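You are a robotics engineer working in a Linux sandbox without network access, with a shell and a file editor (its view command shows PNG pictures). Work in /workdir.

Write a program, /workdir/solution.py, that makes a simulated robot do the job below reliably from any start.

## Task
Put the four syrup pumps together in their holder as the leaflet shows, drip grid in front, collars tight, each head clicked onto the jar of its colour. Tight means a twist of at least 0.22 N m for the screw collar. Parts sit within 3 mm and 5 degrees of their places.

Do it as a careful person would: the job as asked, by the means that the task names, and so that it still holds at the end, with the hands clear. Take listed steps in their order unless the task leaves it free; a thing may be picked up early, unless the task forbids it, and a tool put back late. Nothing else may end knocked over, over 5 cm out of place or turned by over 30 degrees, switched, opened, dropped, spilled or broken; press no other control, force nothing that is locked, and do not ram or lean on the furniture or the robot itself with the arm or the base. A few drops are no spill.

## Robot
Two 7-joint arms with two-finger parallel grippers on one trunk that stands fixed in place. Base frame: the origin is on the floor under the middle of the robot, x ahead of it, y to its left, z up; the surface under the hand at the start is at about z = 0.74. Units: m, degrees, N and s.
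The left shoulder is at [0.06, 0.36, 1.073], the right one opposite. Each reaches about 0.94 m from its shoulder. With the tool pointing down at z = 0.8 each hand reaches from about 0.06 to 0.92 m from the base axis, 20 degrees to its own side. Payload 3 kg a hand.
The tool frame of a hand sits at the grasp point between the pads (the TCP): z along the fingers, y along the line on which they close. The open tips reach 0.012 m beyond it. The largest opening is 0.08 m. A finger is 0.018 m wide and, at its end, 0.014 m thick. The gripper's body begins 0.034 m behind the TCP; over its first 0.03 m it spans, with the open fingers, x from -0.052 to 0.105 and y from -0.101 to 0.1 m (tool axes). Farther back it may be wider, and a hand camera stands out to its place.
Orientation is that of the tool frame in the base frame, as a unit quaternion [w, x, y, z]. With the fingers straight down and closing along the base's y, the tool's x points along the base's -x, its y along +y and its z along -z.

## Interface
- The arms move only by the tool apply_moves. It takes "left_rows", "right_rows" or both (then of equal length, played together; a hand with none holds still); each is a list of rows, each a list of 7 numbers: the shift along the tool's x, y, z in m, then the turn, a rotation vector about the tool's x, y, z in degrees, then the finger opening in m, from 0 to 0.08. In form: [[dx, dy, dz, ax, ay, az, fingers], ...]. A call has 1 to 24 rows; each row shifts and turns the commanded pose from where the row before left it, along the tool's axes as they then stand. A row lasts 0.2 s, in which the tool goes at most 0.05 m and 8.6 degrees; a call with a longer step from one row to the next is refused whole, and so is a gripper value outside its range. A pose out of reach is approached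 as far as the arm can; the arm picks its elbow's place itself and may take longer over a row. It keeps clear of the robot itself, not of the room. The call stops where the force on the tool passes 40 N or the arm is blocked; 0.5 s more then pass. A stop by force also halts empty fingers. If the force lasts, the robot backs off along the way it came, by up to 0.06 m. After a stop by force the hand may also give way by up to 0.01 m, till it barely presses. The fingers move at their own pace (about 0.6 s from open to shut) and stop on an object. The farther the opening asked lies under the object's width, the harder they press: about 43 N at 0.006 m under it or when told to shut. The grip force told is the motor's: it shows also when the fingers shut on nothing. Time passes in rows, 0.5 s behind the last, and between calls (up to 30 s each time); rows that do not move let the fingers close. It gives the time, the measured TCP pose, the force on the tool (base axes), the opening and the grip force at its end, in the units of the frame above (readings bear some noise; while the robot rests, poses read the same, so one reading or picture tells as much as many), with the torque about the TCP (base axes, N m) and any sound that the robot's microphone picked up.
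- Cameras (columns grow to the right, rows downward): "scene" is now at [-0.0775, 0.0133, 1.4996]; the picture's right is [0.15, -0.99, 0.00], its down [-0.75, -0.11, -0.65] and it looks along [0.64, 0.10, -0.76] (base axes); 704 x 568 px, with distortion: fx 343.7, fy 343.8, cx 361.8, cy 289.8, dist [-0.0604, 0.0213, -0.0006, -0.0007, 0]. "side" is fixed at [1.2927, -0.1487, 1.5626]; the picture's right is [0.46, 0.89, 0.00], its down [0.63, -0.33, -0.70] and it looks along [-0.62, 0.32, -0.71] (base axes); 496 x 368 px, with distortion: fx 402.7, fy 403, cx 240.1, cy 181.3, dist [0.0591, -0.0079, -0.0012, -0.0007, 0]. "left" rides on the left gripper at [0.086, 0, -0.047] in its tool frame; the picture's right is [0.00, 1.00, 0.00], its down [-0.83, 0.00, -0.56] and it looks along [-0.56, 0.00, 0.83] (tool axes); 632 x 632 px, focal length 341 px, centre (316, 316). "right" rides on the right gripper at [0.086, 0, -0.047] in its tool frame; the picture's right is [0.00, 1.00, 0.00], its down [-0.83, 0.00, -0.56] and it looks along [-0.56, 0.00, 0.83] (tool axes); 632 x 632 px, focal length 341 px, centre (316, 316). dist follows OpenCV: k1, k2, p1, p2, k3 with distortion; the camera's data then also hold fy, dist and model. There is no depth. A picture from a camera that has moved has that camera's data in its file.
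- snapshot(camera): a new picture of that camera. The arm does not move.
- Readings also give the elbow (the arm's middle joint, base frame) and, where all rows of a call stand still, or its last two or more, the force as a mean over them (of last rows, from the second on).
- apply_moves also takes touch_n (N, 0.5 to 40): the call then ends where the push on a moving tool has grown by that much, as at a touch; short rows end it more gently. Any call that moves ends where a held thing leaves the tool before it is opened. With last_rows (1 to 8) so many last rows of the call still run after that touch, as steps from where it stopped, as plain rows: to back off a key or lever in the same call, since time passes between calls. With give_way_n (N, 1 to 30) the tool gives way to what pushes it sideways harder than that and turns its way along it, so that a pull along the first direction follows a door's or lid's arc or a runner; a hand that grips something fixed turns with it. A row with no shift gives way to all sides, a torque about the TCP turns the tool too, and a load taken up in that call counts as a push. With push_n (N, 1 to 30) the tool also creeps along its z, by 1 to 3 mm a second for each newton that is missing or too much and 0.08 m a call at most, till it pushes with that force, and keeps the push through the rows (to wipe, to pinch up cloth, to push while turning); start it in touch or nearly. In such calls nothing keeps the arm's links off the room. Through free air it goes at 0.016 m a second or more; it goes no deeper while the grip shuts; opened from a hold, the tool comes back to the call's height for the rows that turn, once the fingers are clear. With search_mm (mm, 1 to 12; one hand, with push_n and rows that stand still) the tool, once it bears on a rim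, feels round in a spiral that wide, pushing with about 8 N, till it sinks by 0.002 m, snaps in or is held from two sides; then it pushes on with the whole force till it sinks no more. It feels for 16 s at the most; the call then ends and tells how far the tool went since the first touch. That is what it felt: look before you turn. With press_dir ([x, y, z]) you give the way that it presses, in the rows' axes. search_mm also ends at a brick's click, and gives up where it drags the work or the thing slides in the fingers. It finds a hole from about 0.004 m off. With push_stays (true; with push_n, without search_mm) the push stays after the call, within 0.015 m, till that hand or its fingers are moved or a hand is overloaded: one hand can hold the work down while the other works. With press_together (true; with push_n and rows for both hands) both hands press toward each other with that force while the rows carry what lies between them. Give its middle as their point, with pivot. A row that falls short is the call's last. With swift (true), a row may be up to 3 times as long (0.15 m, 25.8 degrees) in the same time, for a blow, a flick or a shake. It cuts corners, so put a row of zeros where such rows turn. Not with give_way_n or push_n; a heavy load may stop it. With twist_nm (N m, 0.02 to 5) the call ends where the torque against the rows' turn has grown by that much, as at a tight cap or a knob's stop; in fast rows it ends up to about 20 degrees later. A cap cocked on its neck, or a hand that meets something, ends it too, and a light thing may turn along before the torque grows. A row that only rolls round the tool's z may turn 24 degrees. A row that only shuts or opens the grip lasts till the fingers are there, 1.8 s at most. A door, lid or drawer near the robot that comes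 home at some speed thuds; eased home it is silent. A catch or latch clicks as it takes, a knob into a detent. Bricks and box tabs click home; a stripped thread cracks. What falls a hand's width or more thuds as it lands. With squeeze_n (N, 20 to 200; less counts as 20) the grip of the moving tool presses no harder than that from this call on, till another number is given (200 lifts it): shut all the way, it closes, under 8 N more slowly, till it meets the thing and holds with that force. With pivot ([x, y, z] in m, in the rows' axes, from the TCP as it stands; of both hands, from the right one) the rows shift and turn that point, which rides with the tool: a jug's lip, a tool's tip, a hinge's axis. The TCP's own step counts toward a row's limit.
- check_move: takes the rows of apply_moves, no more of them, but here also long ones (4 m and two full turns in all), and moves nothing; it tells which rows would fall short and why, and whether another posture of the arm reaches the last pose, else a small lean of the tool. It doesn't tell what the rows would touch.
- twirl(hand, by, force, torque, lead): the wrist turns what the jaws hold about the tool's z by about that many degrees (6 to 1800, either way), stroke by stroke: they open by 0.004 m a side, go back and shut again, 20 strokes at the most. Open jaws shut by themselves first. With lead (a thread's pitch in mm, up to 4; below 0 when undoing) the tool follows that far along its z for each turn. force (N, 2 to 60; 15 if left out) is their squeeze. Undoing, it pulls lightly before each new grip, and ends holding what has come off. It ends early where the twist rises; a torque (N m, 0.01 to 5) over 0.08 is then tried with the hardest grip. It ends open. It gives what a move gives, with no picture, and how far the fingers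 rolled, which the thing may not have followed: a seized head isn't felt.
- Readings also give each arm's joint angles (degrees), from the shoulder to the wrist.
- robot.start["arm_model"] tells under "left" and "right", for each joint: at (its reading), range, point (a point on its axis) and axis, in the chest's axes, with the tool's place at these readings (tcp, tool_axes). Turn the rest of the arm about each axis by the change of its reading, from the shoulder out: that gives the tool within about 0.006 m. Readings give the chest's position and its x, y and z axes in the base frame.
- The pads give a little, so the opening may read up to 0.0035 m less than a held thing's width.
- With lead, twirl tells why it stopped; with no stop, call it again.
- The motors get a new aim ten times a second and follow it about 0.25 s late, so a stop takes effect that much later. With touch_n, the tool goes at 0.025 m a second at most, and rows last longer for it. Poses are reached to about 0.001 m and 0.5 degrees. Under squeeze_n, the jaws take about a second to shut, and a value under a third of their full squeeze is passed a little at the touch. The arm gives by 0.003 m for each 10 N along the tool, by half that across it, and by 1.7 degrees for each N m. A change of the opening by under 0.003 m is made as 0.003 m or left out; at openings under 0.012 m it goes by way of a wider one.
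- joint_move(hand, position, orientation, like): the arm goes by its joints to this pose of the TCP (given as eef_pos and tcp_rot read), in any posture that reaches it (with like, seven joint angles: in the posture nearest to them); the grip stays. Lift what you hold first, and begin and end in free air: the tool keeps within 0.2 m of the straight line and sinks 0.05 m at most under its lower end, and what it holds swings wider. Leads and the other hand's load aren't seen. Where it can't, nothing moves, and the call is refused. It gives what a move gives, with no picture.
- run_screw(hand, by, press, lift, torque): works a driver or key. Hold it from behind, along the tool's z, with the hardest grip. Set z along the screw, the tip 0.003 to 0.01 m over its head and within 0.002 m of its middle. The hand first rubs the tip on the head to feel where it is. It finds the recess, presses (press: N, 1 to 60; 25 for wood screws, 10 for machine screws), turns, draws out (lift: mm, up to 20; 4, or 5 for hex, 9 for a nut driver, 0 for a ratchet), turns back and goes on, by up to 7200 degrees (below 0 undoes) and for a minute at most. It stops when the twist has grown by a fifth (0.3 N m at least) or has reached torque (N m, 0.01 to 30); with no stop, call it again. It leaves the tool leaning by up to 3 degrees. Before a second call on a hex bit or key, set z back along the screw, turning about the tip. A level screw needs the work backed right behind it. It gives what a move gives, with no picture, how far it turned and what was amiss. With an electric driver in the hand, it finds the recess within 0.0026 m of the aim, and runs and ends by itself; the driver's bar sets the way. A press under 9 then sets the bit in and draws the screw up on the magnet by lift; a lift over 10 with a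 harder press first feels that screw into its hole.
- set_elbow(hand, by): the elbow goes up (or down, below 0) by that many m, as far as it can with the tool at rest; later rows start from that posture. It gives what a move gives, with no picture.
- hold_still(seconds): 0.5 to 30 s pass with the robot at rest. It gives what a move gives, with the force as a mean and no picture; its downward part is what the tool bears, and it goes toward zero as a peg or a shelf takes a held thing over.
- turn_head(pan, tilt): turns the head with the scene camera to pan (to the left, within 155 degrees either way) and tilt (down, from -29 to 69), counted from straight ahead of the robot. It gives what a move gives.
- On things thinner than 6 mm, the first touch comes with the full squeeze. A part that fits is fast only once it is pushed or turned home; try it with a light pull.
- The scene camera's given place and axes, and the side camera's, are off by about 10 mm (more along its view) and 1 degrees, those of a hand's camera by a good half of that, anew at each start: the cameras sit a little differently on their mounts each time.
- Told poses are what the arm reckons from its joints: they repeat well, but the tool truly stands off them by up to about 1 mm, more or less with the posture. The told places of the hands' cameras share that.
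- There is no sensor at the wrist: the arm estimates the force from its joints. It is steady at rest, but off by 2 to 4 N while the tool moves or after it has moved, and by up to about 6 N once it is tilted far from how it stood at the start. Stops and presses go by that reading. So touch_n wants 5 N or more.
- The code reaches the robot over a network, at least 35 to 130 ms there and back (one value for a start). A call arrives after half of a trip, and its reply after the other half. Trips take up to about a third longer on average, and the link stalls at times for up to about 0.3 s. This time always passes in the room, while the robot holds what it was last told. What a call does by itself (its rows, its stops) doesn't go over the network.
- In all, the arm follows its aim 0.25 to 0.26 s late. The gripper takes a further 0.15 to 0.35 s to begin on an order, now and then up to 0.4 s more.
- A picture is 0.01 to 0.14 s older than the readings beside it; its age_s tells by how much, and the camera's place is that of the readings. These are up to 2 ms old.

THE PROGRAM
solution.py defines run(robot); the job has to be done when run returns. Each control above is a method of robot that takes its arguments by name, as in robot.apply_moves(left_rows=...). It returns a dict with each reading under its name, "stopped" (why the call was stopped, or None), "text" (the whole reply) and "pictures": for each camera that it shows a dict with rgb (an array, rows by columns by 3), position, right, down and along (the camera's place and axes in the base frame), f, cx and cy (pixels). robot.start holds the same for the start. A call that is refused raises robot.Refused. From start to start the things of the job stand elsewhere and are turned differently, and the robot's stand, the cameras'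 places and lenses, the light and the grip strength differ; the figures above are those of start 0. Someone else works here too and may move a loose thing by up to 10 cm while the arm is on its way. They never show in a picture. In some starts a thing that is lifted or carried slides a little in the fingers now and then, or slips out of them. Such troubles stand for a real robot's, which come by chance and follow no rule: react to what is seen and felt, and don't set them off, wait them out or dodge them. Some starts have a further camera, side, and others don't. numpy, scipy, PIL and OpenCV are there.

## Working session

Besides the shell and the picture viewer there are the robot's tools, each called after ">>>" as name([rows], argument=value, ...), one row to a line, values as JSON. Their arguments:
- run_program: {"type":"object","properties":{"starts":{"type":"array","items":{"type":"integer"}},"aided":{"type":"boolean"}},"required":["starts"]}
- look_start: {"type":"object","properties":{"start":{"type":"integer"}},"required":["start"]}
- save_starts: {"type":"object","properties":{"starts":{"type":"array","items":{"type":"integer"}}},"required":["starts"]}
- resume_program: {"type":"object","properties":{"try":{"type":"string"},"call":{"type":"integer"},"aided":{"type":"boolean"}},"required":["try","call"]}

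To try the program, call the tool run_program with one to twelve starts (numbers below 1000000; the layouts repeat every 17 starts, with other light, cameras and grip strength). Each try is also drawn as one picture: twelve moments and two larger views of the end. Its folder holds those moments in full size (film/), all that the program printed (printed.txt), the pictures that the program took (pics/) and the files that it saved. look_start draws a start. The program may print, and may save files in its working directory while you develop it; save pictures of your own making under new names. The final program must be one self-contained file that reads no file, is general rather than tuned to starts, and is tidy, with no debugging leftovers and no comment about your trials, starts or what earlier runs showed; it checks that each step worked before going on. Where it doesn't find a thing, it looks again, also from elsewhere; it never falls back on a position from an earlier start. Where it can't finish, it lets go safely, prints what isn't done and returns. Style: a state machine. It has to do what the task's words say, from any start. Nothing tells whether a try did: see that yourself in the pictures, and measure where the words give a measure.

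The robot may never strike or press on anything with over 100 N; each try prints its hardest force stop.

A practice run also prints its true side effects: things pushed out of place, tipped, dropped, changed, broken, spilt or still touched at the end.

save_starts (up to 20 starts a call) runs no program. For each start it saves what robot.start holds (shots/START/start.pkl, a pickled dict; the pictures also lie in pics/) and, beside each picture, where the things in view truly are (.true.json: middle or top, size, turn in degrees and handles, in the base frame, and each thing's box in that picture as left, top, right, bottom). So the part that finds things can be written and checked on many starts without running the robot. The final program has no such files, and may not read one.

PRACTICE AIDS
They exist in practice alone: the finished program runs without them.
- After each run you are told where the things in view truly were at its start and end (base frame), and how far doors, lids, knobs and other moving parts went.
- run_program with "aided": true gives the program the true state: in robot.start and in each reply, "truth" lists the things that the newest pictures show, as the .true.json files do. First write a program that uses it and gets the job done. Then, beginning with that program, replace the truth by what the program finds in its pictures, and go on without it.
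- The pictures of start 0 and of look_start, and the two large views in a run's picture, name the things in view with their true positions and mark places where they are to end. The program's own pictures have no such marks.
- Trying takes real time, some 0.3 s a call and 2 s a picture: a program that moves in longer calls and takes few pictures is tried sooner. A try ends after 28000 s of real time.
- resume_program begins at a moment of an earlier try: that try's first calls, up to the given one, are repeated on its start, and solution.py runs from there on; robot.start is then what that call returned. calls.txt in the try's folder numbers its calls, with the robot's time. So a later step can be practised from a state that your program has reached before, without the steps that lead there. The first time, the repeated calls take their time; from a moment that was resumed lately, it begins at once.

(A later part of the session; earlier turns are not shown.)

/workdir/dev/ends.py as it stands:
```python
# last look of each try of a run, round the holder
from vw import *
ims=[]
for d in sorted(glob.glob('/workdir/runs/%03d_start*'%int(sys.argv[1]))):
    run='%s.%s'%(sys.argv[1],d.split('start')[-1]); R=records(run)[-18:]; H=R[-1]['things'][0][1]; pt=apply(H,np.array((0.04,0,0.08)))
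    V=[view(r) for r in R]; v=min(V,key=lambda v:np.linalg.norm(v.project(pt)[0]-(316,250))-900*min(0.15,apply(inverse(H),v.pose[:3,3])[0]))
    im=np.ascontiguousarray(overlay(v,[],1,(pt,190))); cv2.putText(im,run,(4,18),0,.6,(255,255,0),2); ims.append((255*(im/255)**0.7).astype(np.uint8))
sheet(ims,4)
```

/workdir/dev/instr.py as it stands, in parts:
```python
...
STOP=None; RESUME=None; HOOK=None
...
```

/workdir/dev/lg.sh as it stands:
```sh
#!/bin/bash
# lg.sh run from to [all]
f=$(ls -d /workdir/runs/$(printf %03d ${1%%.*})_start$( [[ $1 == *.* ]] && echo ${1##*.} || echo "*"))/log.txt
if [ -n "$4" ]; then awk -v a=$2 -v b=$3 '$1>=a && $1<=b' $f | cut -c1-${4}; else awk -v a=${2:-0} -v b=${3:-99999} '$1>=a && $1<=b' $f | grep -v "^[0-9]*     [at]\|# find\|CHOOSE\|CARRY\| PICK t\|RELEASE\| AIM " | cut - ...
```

>>> run_program(starts=[82,83,84,85,86,87,88,89,90,91,92,93])

```text
start 82: the program ran to its end; ended at 1685 s after 765 calls; force stops 0; side effects: none; picture: runs/048_start82/film.png
truly, at the start (base frame, m): drip grid middle [0.567, -0.082, 0.75], turned 93.0 degrees; strawberry syrup jar middle [0.487, -0.257, 0.792], turned 96.0 degrees; pump body middle [0.655, 0.181, 0.753], turned 112.0 degrees; pineapple syrup jar middle [0.569, -0.323, 0.792], turned 101.0 degrees; pump body middle [0.482, 0.217, 0.752], turned -173.0 degrees; mint syrup jar middle [0.42, -0.413, 0.792], turned 60.0 degrees; pump body middle [0.852, 0.31, 0.752], turned -162.0 degrees; grape syrup jar middle [0.594, -0.444, 0.792], turned 74.0 degrees; pump body middle [0.709, 0.092, 0.758], turned 172.0 degrees; screw collar middle [0.753, 0.21, 0.749], turned -35.0 degrees; red pump head middle [0.827, -0.348, 0.754], turned 97.0 degrees; screw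 collar middle [0.728, 0.328, 0.749], turned 104.0 degrees; yellow pump head middle [0.857, -0.505, 0.754], turned 83.0 degrees; screw collar middle [0.617, 0.452, 0.749], turned 173.0 degrees; green pump head middle [0.697, -0.329, 0.754], turned 63.0 degrees; screw collar middle [0.712, 0.411, 0.749], turned 97.0 degrees
truly, at the end (base frame, m): drip grid middle [0.716, -0.051, 0.754], turned 90.0 degrees; strawberry syrup jar middle [0.645, -0.185, 0.796], turned 91.0 degrees; pump body middle [0.644, -0.185, 0.825], turned 81.0 degrees; pineapple syrup jar middle [0.645, -0.095, 0.796], turned 90.0 degrees; pump body middle [0.645, -0.005, 0.825], turned -80.0 degrees; mint syrup jar middle [0.646, -0.006, 0.796], turned 90.0 degrees; pump body middle [0.645, 0.085, 0.825], turned -63.0 degrees; grape syrup jar middle [0.645, 0.085, 0.796], turned 91.0 degrees; pump body middle [0.646, -0.095, 0.825], turned 171.0 degrees; screw collar middle [0.645, 0.085, 0.844], turned -41.0 degrees; red pump head middle [0.666, -0.185, 0.894], turned 90.0 degrees; screw collar middle [0.646, -0.006, 0.844], turned 81.0 degrees; yellow pump head middle [0.668, -0.096, 0.894], turned 90.0 degrees; screw collar middle [0.645, -0.185, 0.844], turned 171.0 degrees; green pump head middle [0.667, -0.005, 0.894], turned 90.0 degrees; screw collar middle [0.645, -0.095, 0.844], turned 95.0 degrees
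fit: the collar does not go home
The four pumps stand finished in their holder.
calls 765 t 1685 real 2594 cpu 199

start 83: the program ran to its end; ended at 1730 s after 826 calls; force stops 0; side effects: none; picture: runs/048_start83/film.png
truly, at the start (base frame, m): drip grid middle [0.802, 0.003, 0.75], turned -91.0 degrees; strawberry syrup jar middle [0.811, 0.272, 0.792], turned -109.0 degrees; pump body middle [0.464, -0.035, 0.752], turned 44.0 degrees; pineapple syrup jar middle [0.723, 0.264, 0.792], turned -101.0 degrees; pump body middle [0.882, -0.317, 0.752], turned -17.0 degrees; mint syrup jar middle [0.893, 0.373, 0.792], turned -66.0 degrees; pump body middle [0.61, -0.363, 0.753], turned 114.0 degrees; grape syrup jar middle [0.725, 0.35, 0.792], turned -92.0 degrees; pump body middle [0.808, -0.52, 0.758], turned 58.0 degrees; screw collar middle [0.566, -0.238, 0.749], turned -155.0 degrees; red pump head middle [0.553, 0.313, 0.754], turned -103.0 degrees; screw collar middle [0.537, -0.316, 0.749], turned -110.0 degrees; yellow pump head middle [0.716, 0.453, 0.754], turned 76.0 degrees; screw collar middle [0.614, -0.477, 0.749], turned 93.0 degrees; green pump head middle [0.519, 0.167, 0.754], turned -101.0 degrees; screw collar middle [0.751, -0.467, 0.749], turned -87.0 degrees
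truly, at the end (base frame, m): drip grid middle [0.635, 0.0, 0.754], turned -90.0 degrees; strawberry syrup jar middle [0.705, 0.135, 0.796], turned -89.0 degrees; pump body middle [0.705, 0.135, 0.825], turned -15.0 degrees; pineapple syrup jar middle [0.705, 0.045, 0.796], turned -91.0 degrees; pump body middle [0.706, 0.045, 0.825], turned 63.0 degrees; mint syrup jar middle [0.705, -0.045, 0.796], turned -89.0 degrees; pump body middle [0.705, -0.045, 0.825], turned -161.0 degrees; grape syrup jar middle [0.705, -0.136, 0.796], turned -90.0 degrees; pump body middle [0.705, -0.135, 0.825], turned -138.0 degrees; screw collar middle [0.705, 0.045, 0.844], turned -162.0 degrees; red pump head middle [0.683, 0.135, 0.894], turned -91.0 degrees; screw collar middle [0.705, 0.135, 0.844], turned 124.0 degrees; yellow pump head middle [0.684, 0.046, 0.894], turned -91.0 degrees; screw collar middle [0.705, -0.045, 0.844], turned 90.0 degrees; green pump head middle [0.683, -0.045, 0.894], turned -90.0 degrees; screw collar middle [0.705, -0.136, 0.844], turned -90.0 degrees
fit: the hand was stopped: stopped in row 6 (right hand): the held thing left the tool; the commanded pose is now the measured one
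pick: the body is no longer where it was
carry: the hand was stopped: stopped in row 4 (left hand): the held thing left the tool; the commanded pose is now the measured one
The four pumps stand finished in their holder.
calls 826 t 1730 real 2539 cpu 171

start 84: the program ran to its end; ended at 1607 s after 733 calls; force stops 0; side effects: none; picture: runs/048_start84/film.png
truly, at the start (base frame, m): drip grid middle [0.734, -0.085, 0.75], turned -89.0 degrees; strawberry syrup jar middle [0.831, 0.187, 0.792], turned -11.0 degrees; pump body middle [0.443, -0.325, 0.752], turned -149.0 degrees; pineapple syrup jar middle [0.715, 0.151, 0.792], turned -65.0 degrees; pump body middle [0.463, -0.118, 0.753], turned -80.0 degrees; mint syrup jar middle [0.754, 0.314, 0.792], turned -83.0 degrees; pump body middle [0.609, -0.588, 0.755], turned -175.0 degrees; grape syrup jar middle [0.671, 0.235, 0.792], turned -95.0 degrees; pump body middle [0.432, -0.542, 0.752], turned -158.0 degrees; screw collar middle [0.535, -0.285, 0.749], turned -27.0 degrees; red pump head middle [0.447, 0.176, 0.754], turned -82.0 degrees; screw collar middle [0.559, -0.374, 0.749], turned 42.0 degrees; yellow pump head middle [0.563, 0.394, 0.754], turned -33.0 degrees; screw collar middle [0.606, -0.506, 0.749], turned -102.0 degrees; green pump head middle [0.519, 0.083, 0.754], turned -115.0 degrees; screw collar middle [0.723, -0.51, 0.749], turned -83.0 degrees
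truly, at the end (base frame, m): drip grid middle [0.584, -0.05, 0.754], turned -90.0 degrees; strawberry syrup jar middle [0.656, 0.086, 0.796], turned 1.0 degrees; pump body middle [0.656, 0.085, 0.825], turned -58.0 degrees; pineapple syrup jar middle [0.655, -0.005, 0.796], turned 1.0 degrees; pump body middle [0.656, -0.185, 0.825], turned 39.0 degrees; mint syrup jar middle [0.655, -0.095, 0.796], turned -89.0 degrees; pump body middle [0.655, -0.005, 0.825], turned -121.0 degrees; grape syrup jar middle [0.655, -0.186, 0.796], turned -89.0 degrees; pump body middle [0.655, -0.095, 0.825], turned 76.0 degrees; screw collar middle [0.656, 0.086, 0.844], turned -34.0 degrees; red pump head middle [0.634, 0.086, 0.894], turned -91.0 degrees; screw collar middle [0.655, -0.005, 0.844], turned 35.0 degrees; yellow pump head middle [0.633, -0.006, 0.894], turned -90.0 degrees; screw collar middle [0.655, -0.095, 0.844], turned -107.0 degrees; green pump head middle [0.633, -0.095, 0.894], turned -89.0 degrees; screw collar middle [0.655, -0.186, 0.844], turned -88.0 degrees
carry: the hand was stopped: stopped in row 8 (left hand): the held thing left the tool; the commanded pose is now the measured one
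The four pumps stand finished in their holder.
calls 733 t 1607 real 2575 cpu 227

start 85: the program ran to its end; ended at 1485 s after 669 calls; force stops 0; side effects: none; picture: runs/048_start85/film.png
truly, at the start (base frame, m): drip grid middle [0.845, 0.101, 0.75], turned -90.0 degrees; strawberry syrup jar middle [0.873, 0.317, 0.792], turned -109.0 degrees; pump body middle [0.839, -0.003, 0.771], turned -76.0 degrees; pineapple syrup jar middle [0.786, 0.358, 0.792], turned -68.0 degrees; pump body middle [0.689, 0.235, 0.759], turned 174.0 degrees; mint syrup jar middle [0.899, 0.531, 0.792], turned -57.0 degrees; pump body middle [0.468, -0.155, 0.752], turned 83.0 degrees; grape syrup jar middle [0.794, 0.478, 0.792], turned -76.0 degrees; pump body middle [0.697, 0.017, 0.757], turned -3.0 degrees; screw collar middle [0.583, -0.036, 0.749], turned 47.0 degrees; red pump head middle [0.634, 0.42, 0.754], turned -85.0 degrees; screw collar middle [0.613, -0.13, 0.749], turned -1.0 degrees; yellow pump head middle [0.779, 0.586, 0.754], turned -100.0 degrees; screw collar middle [0.596, -0.286, 0.749], turned -79.0 degrees; green pump head middle [0.655, 0.337, 0.754], turned -86.0 degrees; screw collar middle [0.677, -0.25, 0.749], turned -80.0 degrees
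truly, at the end (base frame, m): drip grid middle [0.684, 0.101, 0.754], turned -90.0 degrees; strawberry syrup jar middle [0.756, 0.234, 0.796], turned 180.0 degrees; pump body middle [0.756, 0.054, 0.825], turned 67.0 degrees; pineapple syrup jar middle [0.756, 0.145, 0.796], turned -90.0 degrees; pump body middle [0.756, 0.234, 0.825], turned -140.0 degrees; mint syrup jar middle [0.755, 0.054, 0.796], turned -90.0 degrees; pump body middle [0.756, 0.145, 0.825], turned 99.0 degrees; grape syrup jar middle [0.755, -0.035, 0.796], turned -89.0 degrees; pump body middle [0.756, -0.036, 0.825], turned -141.0 degrees; screw collar middle [0.755, 0.054, 0.844], turned 38.0 degrees; red pump head middle [0.734, 0.233, 0.894], turned -90.0 degrees; screw collar middle [0.756, 0.145, 0.844], turned -6.0 degrees; yellow pump head middle [0.734, 0.145, 0.894], turned -90.0 degrees; screw collar middle [0.755, -0.035, 0.844], turned -80.0 degrees; green pump head middle [0.734, 0.054, 0.893], turned -90.0 degrees; screw collar middle [0.756, 0.234, 0.844], turned 169.0 degrees
The four pumps stand finished in their holder.
calls 669 t 1485 real 2262 cpu 113

start 86: the program ran to its end; ended at 1558 s after 679 calls; force stops 0; side effects: none; picture: runs/048_start86/film.png
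truly, at the start (base frame, m): drip grid middle [0.801, 0.041, 0.75], turned -95.0 degrees; strawberry syrup jar middle [0.801, 0.275, 0.792], turned -98.0 degrees; pump body middle [0.802, -0.195, 0.752], turned 99.0 degrees; pineapple syrup jar middle [0.722, 0.273, 0.792], turned -92.0 degrees; pump body middle [0.718, 0.05, 0.777], turned -59.0 degrees; mint syrup jar middle [0.838, 0.419, 0.792], turned -106.0 degrees; pump body middle [0.936, -0.288, 0.752], turned -90.0 degrees; grape syrup jar middle [0.739, 0.367, 0.792], turned -83.0 degrees; pump body middle [0.776, -0.407, 0.752], turned 78.0 degrees; screw collar middle [0.602, -0.239, 0.749], turned -30.0 degrees; red pump head middle [0.62, 0.308, 0.754], turned 78.0 degrees; screw collar middle [0.603, -0.37, 0.749], turned -11.0 degrees; yellow pump head middle [0.739, 0.462, 0.754], turned -67.0 degrees; screw collar middle [0.64, -0.456, 0.749], turned 87.0 degrees; green pump head middle [0.563, 0.218, 0.754], turned -48.0 degrees; screw collar middle [0.681, -0.436, 0.749], turned -10.0 degrees
truly, at the end (base frame, m): drip grid middle [0.634, 0.0, 0.754], turned -90.0 degrees; strawberry syrup jar middle [0.706, 0.135, 0.796], turned -90.0 degrees; pump body middle [0.706, 0.045, 0.825], turned 106.0 degrees; pineapple syrup jar middle [0.706, 0.045, 0.796], turned -90.0 degrees; pump body middle [0.706, 0.134, 0.825], turned -95.0 degrees; mint syrup jar middle [0.705, -0.046, 0.796], turned -179.0 degrees; pump body middle [0.705, -0.135, 0.825], turned -124.0 degrees; grape syrup jar middle [0.706, -0.136, 0.796], turned -90.0 degrees; pump body middle [0.705, -0.045, 0.825], turned -55.0 degrees; screw collar middle [0.706, -0.136, 0.844], turned -32.0 degrees; red pump head middle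 [0.684, 0.135, 0.894], turned -91.0 degrees; screw collar middle [0.705, -0.046, 0.844], turned -17.0 degrees; yellow pump head middle [0.684, 0.045, 0.894], turned -91.0 degrees; screw collar middle [0.706, 0.045, 0.844], turned 81.0 degrees; green pump head middle [0.683, -0.045, 0.894], turned -90.0 degrees; screw collar middle [0.706, 0.135, 0.844], turned -19.0 degrees
The four pumps stand finished in their holder.
calls 679 t 1558 real 2321 cpu 118

start 87: the program ran to its end; ended at 1481 s after 641 calls; force stops 0; side effects: none; picture: runs/048_start87/film.png
truly, at the start (base frame, m): drip grid middle [0.749, 0.044, 0.75], turned -94.0 degrees; strawberry syrup jar middle [0.755, 0.301, 0.792], turned -104.0 degrees; pump body middle [0.512, -0.024, 0.752], turned 154.0 degrees; pineapple syrup jar middle [0.667, 0.31, 0.792], turned -103.0 degrees; pump body middle [0.571, -0.025, 0.758], turned 159.0 degrees; mint syrup jar middle [0.865, 0.365, 0.792], turned -68.0 degrees; pump body middle [0.397, -0.193, 0.752], turned 111.0 degrees; grape syrup jar middle [0.687, 0.426, 0.792], turned -86.0 degrees; pump body middle [0.484, -0.456, 0.752], turned 141.0 degrees; screw collar middle [0.55, -0.181, 0.749], turned 172.0 degrees; red pump head middle [0.471, 0.307, 0.754], turned -112.0 degrees; screw collar middle [0.484, -0.281, 0.749], turned -60.0 degrees; yellow pump head middle [0.553, 0.529, 0.754], turned -130.0 degrees; screw collar middle [0.569, -0.311, 0.749], turned -122.0 degrees; green pump head middle [0.47, 0.231, 0.754], turned -103.0 degrees; screw collar middle [0.656, -0.414, 0.749], turned -33.0 degrees
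truly, at the end (base frame, m): drip grid middle [0.585, 0.05, 0.754], turned -90.0 degrees; strawberry syrup jar middle [0.655, 0.185, 0.796], turned -88.0 degrees; pump body middle [0.655, 0.095, 0.825], turned 94.0 degrees; pineapple syrup jar middle [0.655, 0.095, 0.796], turned -89.0 degrees; pump body middle [0.656, 0.185, 0.825], turned 173.0 degrees; mint syrup jar middle [0.654, 0.004, 0.796], turned -90.0 degrees; pump body middle [0.654, 0.004, 0.825], turned -33.0 degrees; grape syrup jar middle [0.656, -0.085, 0.796], turned -89.0 degrees; pump body middle [0.656, -0.085, 0.825], turned -132.0 degrees; screw collar middle [0.656, -0.085, 0.844], turned 170.0 degrees; red pump head middle [0.634, 0.185, 0.894], turned -90.0 degrees; screw collar middle [0.654, 0.004, 0.844], turned -62.0 degrees; yellow pump head middle [0.633, 0.095, 0.894], turned -90.0 degrees; screw collar middle [0.655, 0.185, 0.844], turned -126.0 degrees; green pump head middle [0.632, 0.004, 0.894], turned -89.0 degrees; screw collar middle [0.655, 0.095, 0.844], turned -40.0 degrees
The four pumps stand finished in their holder.
calls 641 t 1481 real 2187 cpu 99

start 88: the program ran to its end; ended at 1616 s after 745 calls; force stops 0; side effects: none; picture: runs/048_start88/film.png
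truly, at the start (base frame, m): drip grid middle [0.752, 0.075, 0.75], turned -92.0 degrees; strawberry syrup jar middle [0.823, 0.34, 0.792], turned 54.0 degrees; pump body middle [0.67, -0.096, 0.777], turned 31.0 degrees; pineapple syrup jar middle [0.719, 0.305, 0.792], turned -111.0 degrees; pump body middle [0.508, -0.482, 0.752], turned 70.0 degrees; mint syrup jar middle [0.784, 0.471, 0.792], turned -104.0 degrees; pump body middle [0.917, -0.235, 0.752], turned -114.0 degrees; grape syrup jar middle [0.702, 0.434, 0.792], turned -92.0 degrees; pump body middle [0.587, 0.058, 0.756], turned 8.0 degrees; screw collar middle [0.506, -0.184, 0.749], turned -61.0 degrees; red pump head middle [0.541, 0.362, 0.754], turned -94.0 degrees; screw collar middle [0.529, -0.257, 0.749], turned 171.0 degrees; yellow pump head middle [0.665, 0.542, 0.754], turned 137.0 degrees; screw collar middle [0.578, -0.391, 0.749], turned 130.0 degrees; green pump head middle [0.451, 0.242, 0.754], turned -68.0 degrees; screw collar middle [0.766, -0.374, 0.749], turned -82.0 degrees
truly, at the end (base frame, m): drip grid middle [0.585, 0.05, 0.754], turned -90.0 degrees; strawberry syrup jar middle [0.656, 0.185, 0.796], turned 1.0 degrees; pump body middle [0.656, 0.094, 0.825], turned -50.0 degrees; pineapple syrup jar middle [0.656, 0.094, 0.796], turned -89.0 degrees; pump body middle [0.655, -0.086, 0.825], turned -111.0 degrees; mint syrup jar middle [0.655, 0.005, 0.796], turned -89.0 degrees; pump body middle [0.656, 0.005, 0.825], turned -98.0 degrees; grape syrup jar middle [0.655, -0.086, 0.796], turned -90.0 degrees; pump body middle [0.655, 0.185, 0.825], turned -89.0 degrees; screw collar middle [0.655, -0.086, 0.844], turned -67.0 degrees; red pump head middle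 [0.633, 0.185, 0.894], turned -91.0 degrees; screw collar middle [0.655, 0.005, 0.844], turned 170.0 degrees; yellow pump head middle [0.634, 0.094, 0.894], turned -90.0 degrees; screw collar middle [0.656, 0.094, 0.844], turned 122.0 degrees; green pump head middle [0.634, 0.005, 0.894], turned -91.0 degrees; screw collar middle [0.656, 0.185, 0.844], turned -117.0 degrees
pick: the green head is no longer where it was
The four pumps stand finished in their holder.
calls 745 t 1616 real 2400 cpu 127

start 89: the program ran to its end; ended at 1589 s after 733 calls; force stops 1, the hardest at 40 N; side effects: none; picture: runs/048_start89/film.png
truly, at the start (base frame, m): drip grid middle [0.742, -0.014, 0.75], turned -97.0 degrees; strawberry syrup jar middle [0.775, 0.209, 0.792], turned -100.0 degrees; pump body middle [0.551, -0.459, 0.752], turned -90.0 degrees; pineapple syrup jar middle [0.671, 0.214, 0.792], turned -97.0 degrees; pump body middle [0.361, -0.291, 0.752], turned -124.0 degrees; mint syrup jar middle [0.881, 0.28, 0.792], turned -81.0 degrees; pump body middle [0.707, -0.271, 0.752], turned -89.0 degrees; grape syrup jar middle [0.695, 0.322, 0.792], turned -69.0 degrees; pump body middle [0.739, -0.563, 0.752], turned -42.0 degrees; screw collar middle [0.494, -0.235, 0.749], turned -105.0 degrees; red pump head middle [0.575, 0.257, 0.754], turned -83.0 degrees; screw collar middle [0.582, -0.336, 0.749], turned -100.0 degrees; yellow pump head middle [0.453, 0.252, 0.754], turned -134.0 degrees; screw collar middle [0.59, -0.542, 0.749], turned 84.0 degrees; green pump head middle [0.45, 0.138, 0.754], turned -55.0 degrees; screw collar middle [0.653, -0.481, 0.749], turned -86.0 degrees
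truly, at the end (base frame, m): drip grid middle [0.584, -0.051, 0.754], turned -90.0 degrees; strawberry syrup jar middle [0.655, 0.085, 0.796], turned -90.0 degrees; pump body middle [0.656, -0.095, 0.825], turned 76.0 degrees; pineapple syrup jar middle [0.655, -0.005, 0.796], turned -92.0 degrees; pump body middle [0.654, 0.085, 0.825], turned -71.0 degrees; mint syrup jar middle [0.655, -0.095, 0.796], turned -89.0 degrees; pump body middle [0.656, -0.005, 0.825], turned 98.0 degrees; grape syrup jar middle [0.655, -0.185, 0.796], turned -90.0 degrees; pump body middle [0.655, -0.186, 0.825], turned -145.0 degrees; screw collar middle [0.655, -0.095, 0.844], turned -112.0 degrees; red pump head middle [0.632, 0.085, 0.894], turned -90.0 degrees; screw collar middle [0.655, 0.085, 0.844], turned -104.0 degrees; yellow pump head middle [0.634, -0.005, 0.894], turned -90.0 degrees; screw collar middle [0.655, -0.185, 0.844], turned 82.0 degrees; green pump head middle [0.634, -0.095, 0.894], turned -90.0 degrees; screw collar middle [0.655, -0.005, 0.844], turned -90.0 degrees
swivel: the hand was stopped: stopped in row 4 (left hand): the torque grew by the amount asked; the commanded pose is now the measured one
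swivel: the hand was stopped: stopped in row 8 (left hand): the torque grew by the amount asked; the commanded pose is now the measured one
The four pumps stand finished in their holder.
calls 733 t 1589 real 2288 cpu 105

start 90: the program ran to its end; ended at 1606 s after 735 calls; force stops 0; side effects: none; picture: runs/048_start90/film.png
truly, at the start (base frame, m): drip grid middle [0.753, 0.16, 0.75], turned -98.0 degrees; strawberry syrup jar middle [0.772, 0.44, 0.792], turned -67.0 degrees; pump body middle [0.713, -0.056, 0.752], turned -97.0 degrees; pineapple syrup jar middle [0.662, 0.412, 0.792], turned 3.0 degrees; pump body middle [0.867, -0.169, 0.752], turned -80.0 degrees; mint syrup jar middle [0.797, 0.545, 0.792], turned -97.0 degrees; pump body middle [0.598, 0.011, 0.758], turned -4.0 degrees; grape syrup jar middle [0.665, 0.496, 0.792], turned 94.0 degrees; pump body middle [0.757, -0.295, 0.752], turned 134.0 degrees; screw collar middle [0.582, -0.078, 0.749], turned -173.0 degrees; red pump head middle [0.477, 0.395, 0.754], turned -93.0 degrees; screw collar middle [0.454, -0.122, 0.749], turned -98.0 degrees; yellow pump head middle [0.532, 0.59, 0.754], turned 66.0 degrees; screw collar middle [0.517, -0.228, 0.749], turned -117.0 degrees; green pump head middle [0.495, 0.331, 0.754], turned -102.0 degrees; screw collar middle [0.649, -0.308, 0.749], turned -92.0 degrees
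truly, at the end (base frame, m): drip grid middle [0.584, 0.15, 0.754], turned -90.0 degrees; strawberry syrup jar middle [0.655, 0.284, 0.796], turned -90.0 degrees; pump body middle [0.655, 0.195, 0.825], turned 156.0 degrees; pineapple syrup jar middle [0.655, 0.195, 0.796], turned -2.0 degrees; pump body middle [0.656, 0.284, 0.825], turned 78.0 degrees; mint syrup jar middle [0.656, 0.104, 0.796], turned -90.0 degrees; pump body middle [0.656, 0.104, 0.825], turned -170.0 degrees; grape syrup jar middle [0.656, 0.015, 0.796], turned 91.0 degrees; pump body middle [0.655, 0.015, 0.825], turned -122.0 degrees; screw collar middle [0.655, 0.284, 0.844], turned -180.0 degrees; red pump head middle [0.634, 0.284, 0.894], turned -90.0 degrees; screw collar middle [0.656, 0.015, 0.844], turned -104.0 degrees; yellow pump head middle [0.633, 0.194, 0.894], turned -90.0 degrees; screw collar middle [0.656, 0.104, 0.844], turned -126.0 degrees; green pump head middle [0.634, 0.104, 0.894], turned -90.0 degrees; screw collar middle [0.655, 0.195, 0.844], turned -146.0 degrees
The four pumps stand finished in their holder.
calls 735 t 1606 real 2416 cpu 134

start 91: the program ran to its end; ended at 1576 s after 719 calls; force stops 0; side effects: none; picture: runs/048_start91/film.png
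truly, at the start (base frame, m): drip grid middle [0.772, 0.135, 0.75], turned -97.0 degrees; strawberry syrup jar middle [0.765, 0.403, 0.792], turned 167.0 degrees; pump body middle [0.627, -0.102, 0.753], turned -91.0 degrees; pineapple syrup jar middle [0.679, 0.377, 0.792], turned -89.0 degrees; pump body middle [0.579, 0.074, 0.756], turned 159.0 degrees; mint syrup jar middle [0.767, 0.5, 0.792], turned -75.0 degrees; pump body middle [0.787, -0.354, 0.752], turned -115.0 degrees; grape syrup jar middle [0.677, 0.496, 0.792], turned -70.0 degrees; pump body middle [0.552, -0.044, 0.763], turned -39.0 degrees; screw collar middle [0.553, -0.132, 0.749], turned -127.0 degrees; red pump head middle [0.453, 0.301, 0.754], turned -67.0 degrees; screw collar middle [0.473, -0.17, 0.749], turned -117.0 degrees; yellow pump head middle [0.579, 0.565, 0.754], turned -88.0 degrees; screw collar middle [0.543, -0.345, 0.749], turned -102.0 degrees; green pump head middle [0.499, 0.233, 0.754], turned -103.0 degrees; screw collar middle [0.655, -0.376, 0.749], turned -94.0 degrees
truly, at the end (base frame, m): drip grid middle [0.584, 0.101, 0.754], turned -90.0 degrees; strawberry syrup jar middle [0.655, 0.235, 0.796], turned -179.0 degrees; pump body middle [0.656, -0.035, 0.825], turned -126.0 degrees; pineapple syrup jar middle [0.655, 0.145, 0.796], turned -89.0 degrees; pump body middle [0.656, 0.235, 0.825], turned 127.0 degrees; mint syrup jar middle [0.656, 0.055, 0.796], turned -89.0 degrees; pump body middle [0.655, 0.144, 0.825], turned -162.0 degrees; grape syrup jar middle [0.656, -0.034, 0.796], turned -90.0 degrees; pump body middle [0.656, 0.055, 0.825], turned -146.0 degrees; screw collar middle [0.656, -0.034, 0.844], turned -139.0 degrees; red pump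 head middle [0.634, 0.235, 0.894], turned -90.0 degrees; screw collar middle [0.656, 0.055, 0.844], turned -109.0 degrees; yellow pump head middle [0.633, 0.144, 0.894], turned -90.0 degrees; screw collar middle [0.655, 0.235, 0.844], turned 131.0 degrees; green pump head middle [0.634, 0.055, 0.895], turned -90.0 degrees; screw collar middle [0.655, 0.145, 0.844], turned -97.0 degrees
The four pumps stand finished in their holder.
calls 719 t 1576 real 2550 cpu 142

start 92: the program ran to its end; ended at 1624 s after 758 calls; force stops 0; side effects: none; picture: runs/048_start92/film.png
truly, at the start (base frame, m): drip grid middle [0.752, 0.007, 0.75], turned -89.0 degrees; strawberry syrup jar middle [0.79, 0.236, 0.792], turned 72.0 degrees; pump body middle [0.49, 0.014, 0.752], turned 167.0 degrees; pineapple syrup jar middle [0.77, 0.318, 0.792], turned -83.0 degrees; pump body middle [0.467, -0.259, 0.752], turned 116.0 degrees; mint syrup jar middle [0.801, 0.475, 0.792], turned -53.0 degrees; pump body middle [0.833, -0.025, 0.752], turned -17.0 degrees; grape syrup jar middle [0.684, 0.405, 0.792], turned -92.0 degrees; pump body middle [0.828, -0.31, 0.752], turned 17.0 degrees; screw collar middle [0.573, -0.152, 0.749], turned 69.0 degrees; red pump head middle [0.474, 0.29, 0.754], turned -54.0 degrees; screw collar middle [0.593, -0.309, 0.749], turned 27.0 degrees; yellow pump head middle [0.464, 0.448, 0.754], turned -63.0 degrees; screw collar middle [0.524, -0.433, 0.749], turned 147.0 degrees; green pump head middle [0.628, 0.295, 0.754], turned -81.0 degrees; screw collar middle [0.605, -0.393, 0.749], turned -89.0 degrees
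truly, at the end (base frame, m): drip grid middle [0.583, 0.051, 0.754], turned -90.0 degrees; strawberry syrup jar middle [0.655, 0.185, 0.796], turned 91.0 degrees; pump body middle [0.656, 0.005, 0.825], turned -148.0 degrees; pineapple syrup jar middle [0.655, 0.095, 0.796], turned 92.0 degrees; pump body middle [0.656, -0.086, 0.825], turned -134.0 degrees; mint syrup jar middle [0.655, 0.005, 0.796], turned -89.0 degrees; pump body middle [0.655, 0.185, 0.825], turned -98.0 degrees; grape syrup jar middle [0.656, -0.086, 0.796], turned -89.0 degrees; pump body middle [0.655, 0.095, 0.825], turned 102.0 degrees; screw collar middle [0.656, -0.086, 0.844], turned 67.0 degrees; red pump head middle [0.633, 0.185, 0.894], turned -91.0 degrees; screw collar middle [0.655, 0.185, 0.844], turned 20.0 degrees; yellow pump head middle [0.633, 0.095, 0.894], turned -90.0 degrees; screw collar middle [0.655, 0.095, 0.844], turned 133.0 degrees; green pump head middle [0.634, 0.005, 0.894], turned -90.0 degrees; screw collar middle [0.655, 0.005, 0.844], turned -76.0 degrees
pick: the hand was stopped: stopped in row 5 (left hand): the held thing left the tool; the commanded pose is now the measured one
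carry: the hand was stopped: stopped in row 5 (left hand): the held thing left the tool; the commanded pose is now the measured one
The four pumps stand finished in their holder.
calls 758 t 1624 real 2420 cpu 116

start 93: the program ran to its end; ended at 1693 s after 786 calls; force stops 0; side effects: none; picture: runs/048_start93/film.png
truly, at the start (base frame, m): drip grid middle [0.538, 0.048, 0.75], turned 95.0 degrees; strawberry syrup jar middle [0.479, -0.24, 0.792], turned 103.0 degrees; pump body middle [0.673, 0.581, 0.752], turned 76.0 degrees; pineapple syrup jar middle [0.586, -0.175, 0.792], turned 85.0 degrees; pump body middle [0.919, 0.454, 0.752], turned -7.0 degrees; mint syrup jar middle [0.477, -0.372, 0.792], turned 128.0 degrees; pump body middle [0.493, 0.49, 0.752], turned -12.0 degrees; grape syrup jar middle [0.578, -0.325, 0.792], turned 84.0 degrees; pump body middle [0.72, 0.188, 0.758], turned -171.0 degrees; screw collar middle [0.758, 0.261, 0.749], turned -6.0 degrees; red pump head middle [0.705, -0.262, 0.754], turned 73.0 degrees; screw collar middle [0.848, 0.266, 0.749], turned 87.0 degrees; yellow pump head middle [0.722, -0.39, 0.754], turned 66.0 degrees; screw collar middle [0.73, 0.356, 0.749], turned -117.0 degrees; green pump head middle [0.805, -0.157, 0.754], turned -145.0 degrees; screw collar middle [0.665, 0.474, 0.749], turned 96.0 degrees
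truly, at the end (base frame, m): drip grid middle [0.717, 0.049, 0.754], turned 90.0 degrees; strawberry syrup jar middle [0.645, -0.085, 0.796], turned 91.0 degrees; pump body middle [0.645, 0.185, 0.825], turned -80.0 degrees; pineapple syrup jar middle [0.646, 0.006, 0.796], turned 90.0 degrees; pump body middle [0.646, 0.005, 0.825], turned 95.0 degrees; mint syrup jar middle [0.645, 0.094, 0.796], turned 90.0 degrees; pump body middle [0.645, 0.094, 0.825], turned -48.0 degrees; grape syrup jar middle [0.646, 0.185, 0.796], turned 90.0 degrees; pump body middle [0.646, -0.086, 0.825], turned 11.0 degrees; screw collar middle [0.645, 0.094, 0.844], turned 4.0 degrees; red pump head middle [0.668, -0.086, 0.894], turned 90.0 degrees; screw collar middle [0.646, 0.006, 0.844], turned 78.0 degrees; yellow pump head middle [0.668, 0.005, 0.894], turned 90.0 degrees; screw collar middle [0.646, 0.185, 0.844], turned -125.0 degrees; green pump head middle [0.667, 0.095, 0.895], turned 90.0 degrees; screw collar middle [0.645, -0.085, 0.844], turned 90.0 degrees
carry: the purple head cannot be brought there as it is held
The four pumps stand finished in their holder.
calls 786 t 1693 real 2545 cpu 143
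```

```bash
cd /workdir/dev; python ends.py 48; for s in 82 89 93; do grep "TROUBLE\|passed its\|plan SWIV" ../runs/048_start$s/log.txt | cut -c1-110 | sed "s/^/$s: /"; done
```

```text
82: 402 !!! TROUBLE the collar does not go home
89: 440     twirl r 0  [0.6551, 0.0851, 0.8609] [-0.3, -1.3, -0.1] 0.0655 [32, 49, 6, 76, -5, 56, 32] stopped: the
89: 521   plan SWIVEL left yellow head [ 0.656 -0.005  0.897] lean0 c0.0 [ 0.  0. 17.] skew0 yellow c0.1 cpu0
89: 525 !!! TROUBLE the hand was stopped: stopped in row 4 (left hand): the torque grew by the amount asked; the c
89: 565   plan SWIVEL left yellow head [ 0.657 -0.005  0.897] lean0 c0.0 [ 0.  0. 17.] skew0 yellow c0.1 cpu0
89: 570 !!! TROUBLE the hand was stopped: stopped in row 8 (left hand): the torque grew by the amount asked; the c
89: 610   plan SWIVEL right yellow head [ 0.656 -0.006  0.897] lean0 c0.0 [ 0.  0. 17.] skew0 yellow c0.1 cpu0
93: 660 !!! TROUBLE the purple head cannot be brought there as it is held
```

View /tmp/a.png

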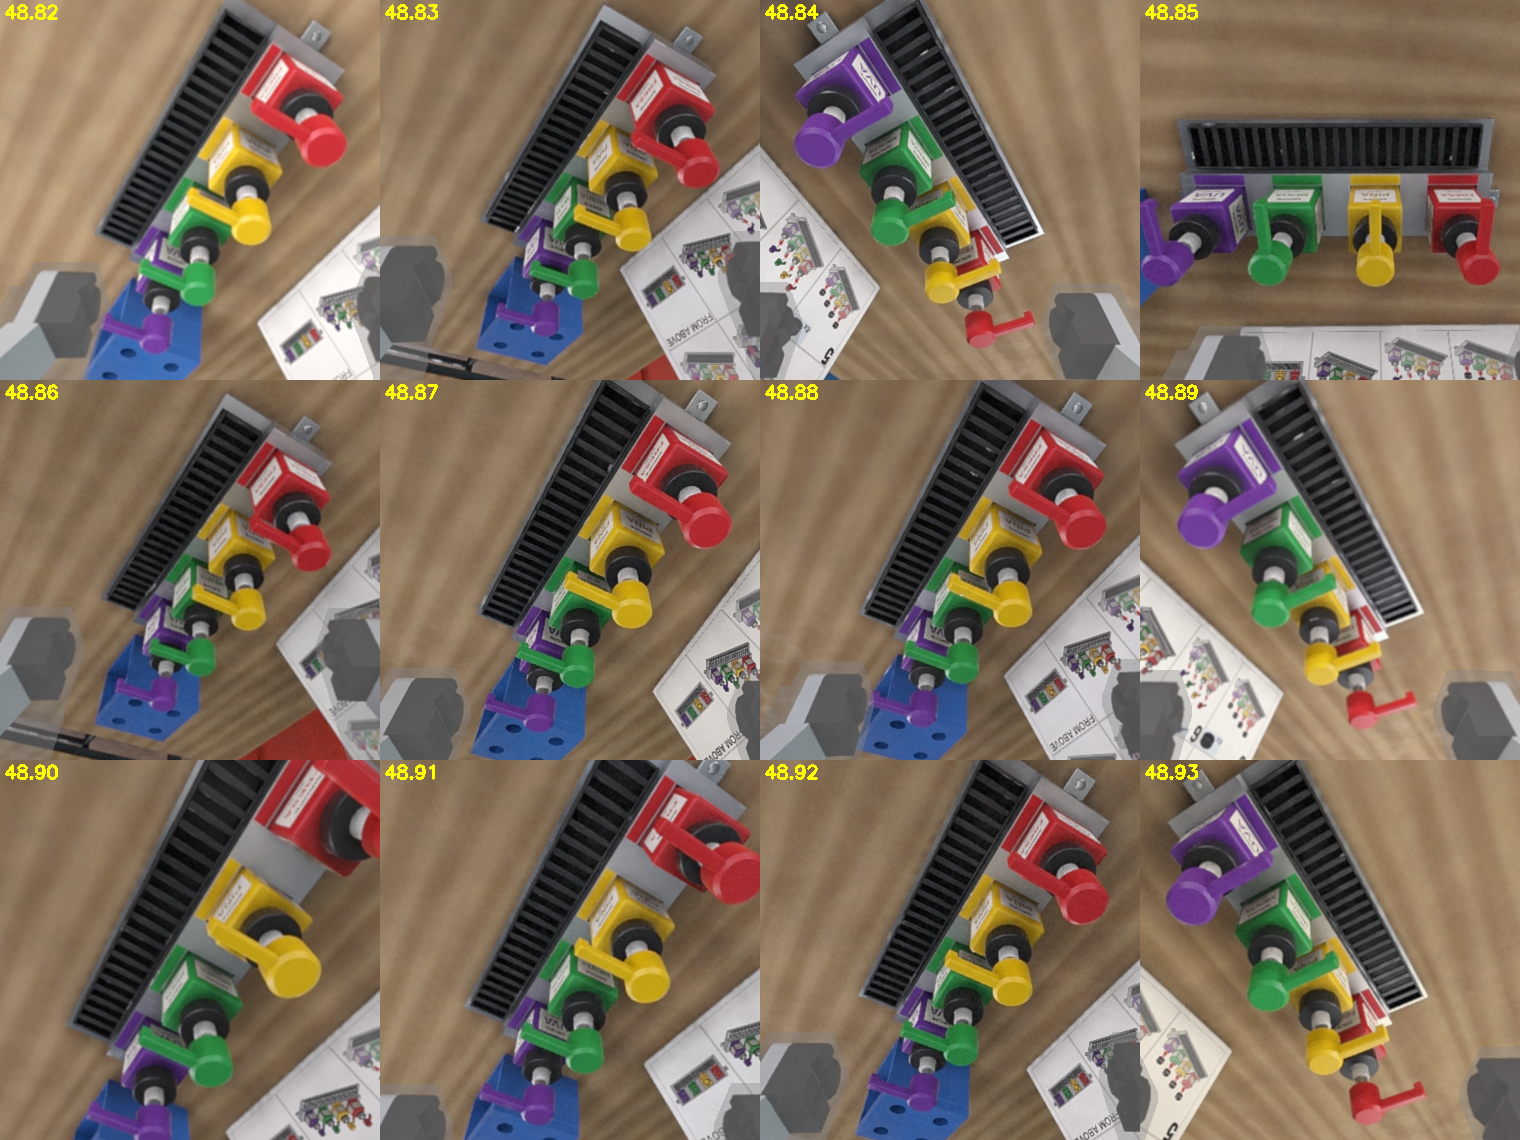

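```bash
cd /workdir/dev; cat > lg3.sh <<'EOF'
#!/bin/bash
./lg.sh $1 $2 $3 400 | grep -v "# find" | sed -E 's/ \[[-0-9, ]*\] */ /; s/stopped in row ([0-9]+) \([a-z]* hand\): the /STOP\1 /; s/ +/ /g' | cut -c1-${4:-110}
EOF
chmod +x lg3.sh; ./lg3.sh 48.89 436 442 200; ./lg3.sh 48.89 492 527;  ./lg3.sh 48.89 565 571; ./lg3.sh 48.89 610 622
```

```text
436 # sits collar q0.69 n128 [-0.5 0.4 -0.5] [ 0.4 -0.2 -0.1] 
436 CHOOSE t1032
436 plan TIGHTEN right collar [0.655 0.085 0.865] lean0 c0.6 cpu0
436 TIGHTEN t1032 right collar
437 apply r 13 [0.6542, 0.0837, 0.9345] [-1.1, -2.8, -0.5] 0.0578 
438 apply r 18 T8 [0.6539, 0.0856, 0.8646] [-0.5, -0.4, -2.0] 0.0578 
439 twirl r 0 [0.6552, 0.0852, 0.8624] [-0.1, 0.0, -0.4] 0.0648 fingers rolled: 360.0
440 twirl r 0 [0.6551, 0.0851, 0.8609] [-0.3, -1.3, -0.1] 0.0655 stopped: the force on the tool passed its limit at 40 N (the readings are from after the s fingers rolled: 340.0
441 twirl r 0 [0.655, 0.0852, 0.8609] [0.4, -0.1, -2.0] 0.0663 fingers rolled: 22.0 stopped: the twist at the wrist rose to the torque asked for
442 apply r 9 [0.6551, 0.085, 0.9313] [-0.7, -0.2, -0.4] 0.0663 
492 apply r 1 [0.4686, 0.2378, 0.7569] [-0.5, -0.5, -0.1] 0.032 
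493 apply r 5 [0.4693, 0.2372, 0.7871] [1.1, -0.2, -1.0] 0.032 
495 # check_load yellow head q0.23 n87 [ 0.1 -0.1 -0.2] [-0.2 0.1 0. ] 
495 # check_load yellow head q0.23 n87 [ 0.2 -0.3 -0.2] [-0.3 -0.1 0. ] 
495 CARRY t1208 right yellow head
496 apply r 5 [0.4685, 0.2371, 0.8873] [0.3, -1.3, -1.5] 0.032 
497 apply r 18 [0.6545, -0.0044, 0.926] [-0.8, 0.3, 0.0] 0.032 
498 set_e r 0 [0.6544, -0.0036, 0.9267] [0.3, 1.0, -0.4] 0.032 
498 AIM t1216 right yellow head
499 apply r 2 [0.6551, -0.005, 0.9269] [0.4, 1.0, 0.0] 0.032 
501 # check_load yellow head q0.45 n42 [ 0. -0. -0.] [ 0. -0.1 0. ] 
501 # check_load yellow head q0.46 n41 [0.1 0.1 0. ] [ 0.4 -0.4 0. ] 
501 # aim collar q0.60 n125 [-0.1 -1.6 0. ] [0. 0. 0.] 
501 FIT t1218 right yellow head
502 apply r 6 T6 [0.6551, -0.0057, 0.9169] [0.8, 1.8, -1.1] 0.032 
503 apply r 15 T6 [0.6552, -0.0058, 0.9059] [-0.4, -0.1, 0.3] 0.032 STOP12 force on the tool changed by as muc
504 apply r 20 T26 [0.6551, -0.0059, 0.8968] [-3.4, -3.2, 17.4] 0.032 heard: snap
505 apply r 2 [0.6551, -0.0055, 0.8966] [-1.6, -2.2, 10.4] 0.032 
505 RELEASE t1229 right yellow head
506 apply r 1 [0.6548, -0.0055, 0.8965] [-0.5, 0.1, -0.7] 0.056 
507 apply r 9 [0.6548, -0.0057, 0.9609] [2.6, 1.1, -0.1] 0.056 
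508 apply r 3 [0.6546, -0.0058, 0.9668] [2.8, 0.0, 0.5] 0.056 
510 # sits yellow head q0.52 n122 [0.3 0.3 0.3] [ 0.2 -0.1 0.2] 
510 CHOOSE t1236
510 plan CLICK left yellow head [ 0.655 -0.004 0.92 ] lean0 c0.0 cpu0
510 CLICK t1236 left yellow head
511 apply r 16 [0.6179, -0.2833, 1.0486] [1.1, 1.1, -1.3] 0.056 
512 apply r 16 [0.5807, -0.5605, 1.1297] [0.2, -0.3, -0.4] 0.056 
513 apply l 13 [0.6164, 0.2776, 1.0602] [-0.3, 0.1, -1.0] 0.0 
514 apply l 13 [0.6551, -0.0044, 0.99] [-0.6, 0.4, 0.2] 0.0 
515 apply l 14 T8 [0.6548, -0.0043, 0.9354] [-0.7, -0.7, 0.1] 0.0 
516 apply l 19 T6 [0.6549, -0.0045, 0.9196] [-0.4, -0.9, 3.9] 0.0 
517 apply l 10 [0.6553, -0.0048, 0.9195] [-2.4, 1.1, 14.1] 0.0 
518 apply l 2 [0.6551, -0.0048, 0.9194] [-1.1, 0.2, 8.0] 0.0 
519 apply l 9 [0.6543, -0.0043, 0.9854] [1.2, -0.4, -0.6] 0.0 
521 # sits yellow head q0.93 n122 [ 0.8 0.4 -0.6] [0. 0.6 0.8] 
521 CHOOSE t1266
521 plan SWIVEL left yellow head [ 0.656 -0.005 0.897] lean0 c0.0 [ 0. 0. 17.] skew0 yellow c0.1 cpu0
521 SWIVEL t1266 left yellow head
522 apply l 8 [0.6565, -0.0053, 0.9672] [0.0, 0.3, -1.3] 0.046 
523 apply l 18 T8 [0.6566, -0.0047, 0.8968] [2.0, 0.0, 1.4] 0.046 
524 apply l 1 [0.6566, -0.0047, 0.8969] [2.1, -0.3, 1.4] 0.0315 
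525 apply l 24 [0.6564, -0.0045, 0.8971] [1.0, -1.1, 0.5] 0.0315 STOP4 torque grew by the amount asked; the co
525 !!! TROUBLE the hand was stopped: STOP4 torque grew by the amount asked; the commanded pose is now the mea
525 RECOVER t1275 left yellow head
526 apply l 1 [0.6564, -0.0046, 0.8971] [0.9, -1.0, 0.6] 0.0455 
527 apply l 9 [0.6562, -0.0044, 0.9671] [-0.4, -0.6, -0.3] 0.0455 
527 SURVEY t1278
565 # sits grid q0.68 n840 [-0.8 -0.4 0. ] [0. 0. 0.3] 
565 # sits collar q0.77 n1304 [-1.5 0.9 -0.4] [0.2 0.7 0.3] 
565 # sits yellow head q0.87 n1107 [-0.4 0.5 0.1] [-1. 0.2 -3.1] 
565 # sits collar q0.80 n1244 [ 0.1 -0.7 0.2] [-0.4 0.3 -0. ] 
565 # sits green head q0.88 n1213 [-0.1 -0.6 -0.1] [ 0.1 0.6 -0.3] 
565 CHOOSE t1319
565 plan SWIVEL left yellow head [ 0.657 -0.005 0.897] lean0 c0.0 [ 0. 0. 17.] skew0 yellow c0.1 cpu0
565 SWIVEL t1319 left yellow head
566 apply r 8 [0.5788, -0.5598, 1.1302] [0.1, 0.4, -0.5] 0.08 
567 apply l 10 [0.6559, -0.0056, 0.9658] [-0.2, -0.9, 0.1] 0.0455 
568 apply l 18 T8 [0.6564, -0.0051, 0.8982] [-0.6, -1.1, 0.6] 0.0455 
569 apply l 1 [0.6564, -0.005, 0.8982] [-0.6, -1.0, 0.5] 0.0318 
570 apply l 24 [0.6558, -0.0053, 0.898] [-0.8, -1.2, -0.1] 0.032 STOP8 torque grew by the amount asked; the co
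570 !!! TROUBLE the hand was stopped: STOP8 torque grew by the amount asked; the commanded pose is now the mea
570 RECOVER t1334 left yellow head
571 apply l 1 [0.6558, -0.0053, 0.898] [-0.5, -1.1, -0.1] 0.046 
610 # sits grid q0.69 n829 [-0.1 -0.2 0. ] [0. 0. 0.2] 
610 # sits collar q0.75 n1310 [-0. -0.2 -0.3] [0.1 0.3 0.3] 
610 # sits yellow head q0.88 n1128 [-3.5 2.9 0.2] [ -1.5 -0.2 -11.9] 
610 # sits collar q0.80 n1246 [-0.1 -0.2 0.3] [ 0.1 -0.1 -0.1] 
610 # sits green head q0.88 n1224 [-0. -0.1 0. ] [ 0.4 0.6 -0. ] 
610 CHOOSE t1378
610 plan SWIVEL right yellow head [ 0.656 -0.006 0.897] lean0 c0.0 [ 0. 0. 17.] skew0 yellow c0.1 cpu0
610 SWIVEL t1378 right yellow head
611 apply l 8 [0.579, 0.5598, 1.1302] [0.1, -0.1, 0.5] 0.08 
612 apply r 10 [0.6569, -0.006, 0.9655] [0.1, 0.5, -1.1] 0.046 
613 apply r 18 T8 [0.6556, -0.0047, 0.8975] [0.5, -0.3, -0.3] 0.046 
614 apply r 1 [0.6559, -0.005, 0.8982] [0.7, 0.0, -0.7] 0.032 
615 apply r 18 [0.656, -0.0051, 0.8985] [1.6, -2.0, 1.0] 0.032 
615 RELEASE t1396 right yellow head
616 apply r 1 [0.6555, -0.0052, 0.8982] [0.4, -1.2, -1.0] 0.056 
617 apply r 9 [0.6556, -0.0048, 0.9679] [0.4, 0.8, 0.4] 0.056 
619 # sits yellow head q0.96 n126 [ 0.5 -1.6 0.8] [ 0.1 -0.3 0. ] 
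619 CHOOSE t1401
619 plan PICK left red head [0.597 0.26 0.757] lean0 c1.0 [ 0. 0. 17.] skew0 red c1.1 cpu1
619 PICK t1401 left red head
620 apply r 15 [0.5787, -0.5591, 1.1312] [0.3, 1.7, 0.2] 0.056 
621 apply l 11 [0.5972, 0.2601, 0.8905] [-0.8, -0.4, -0.3] 0.046 
```

```bash
cd /workdir/dev; ./lg3.sh 48.89 480 492 | grep "#\|plan"; python vw.py 48.89 490 495 501
```

```text
481 # sits green head q0.98 n125 [ 0.6 0.3 -1.1] [-0.7 0.8 0.2] 
481 plan PICK right yellow head [0.47 0.237 0.757] lean0 c0.0 [ 0. 0. 17.] skew0 yellow c0.2 cpu1
486 # sight yellow head q0.97 n129 [-0.1 -0.1 0. ] [ 0. 0. -0.3] 
490 # sight yellow head q0.59 n128 [-0.3 0.3 0. ] [0. 0. 0.5] 
```

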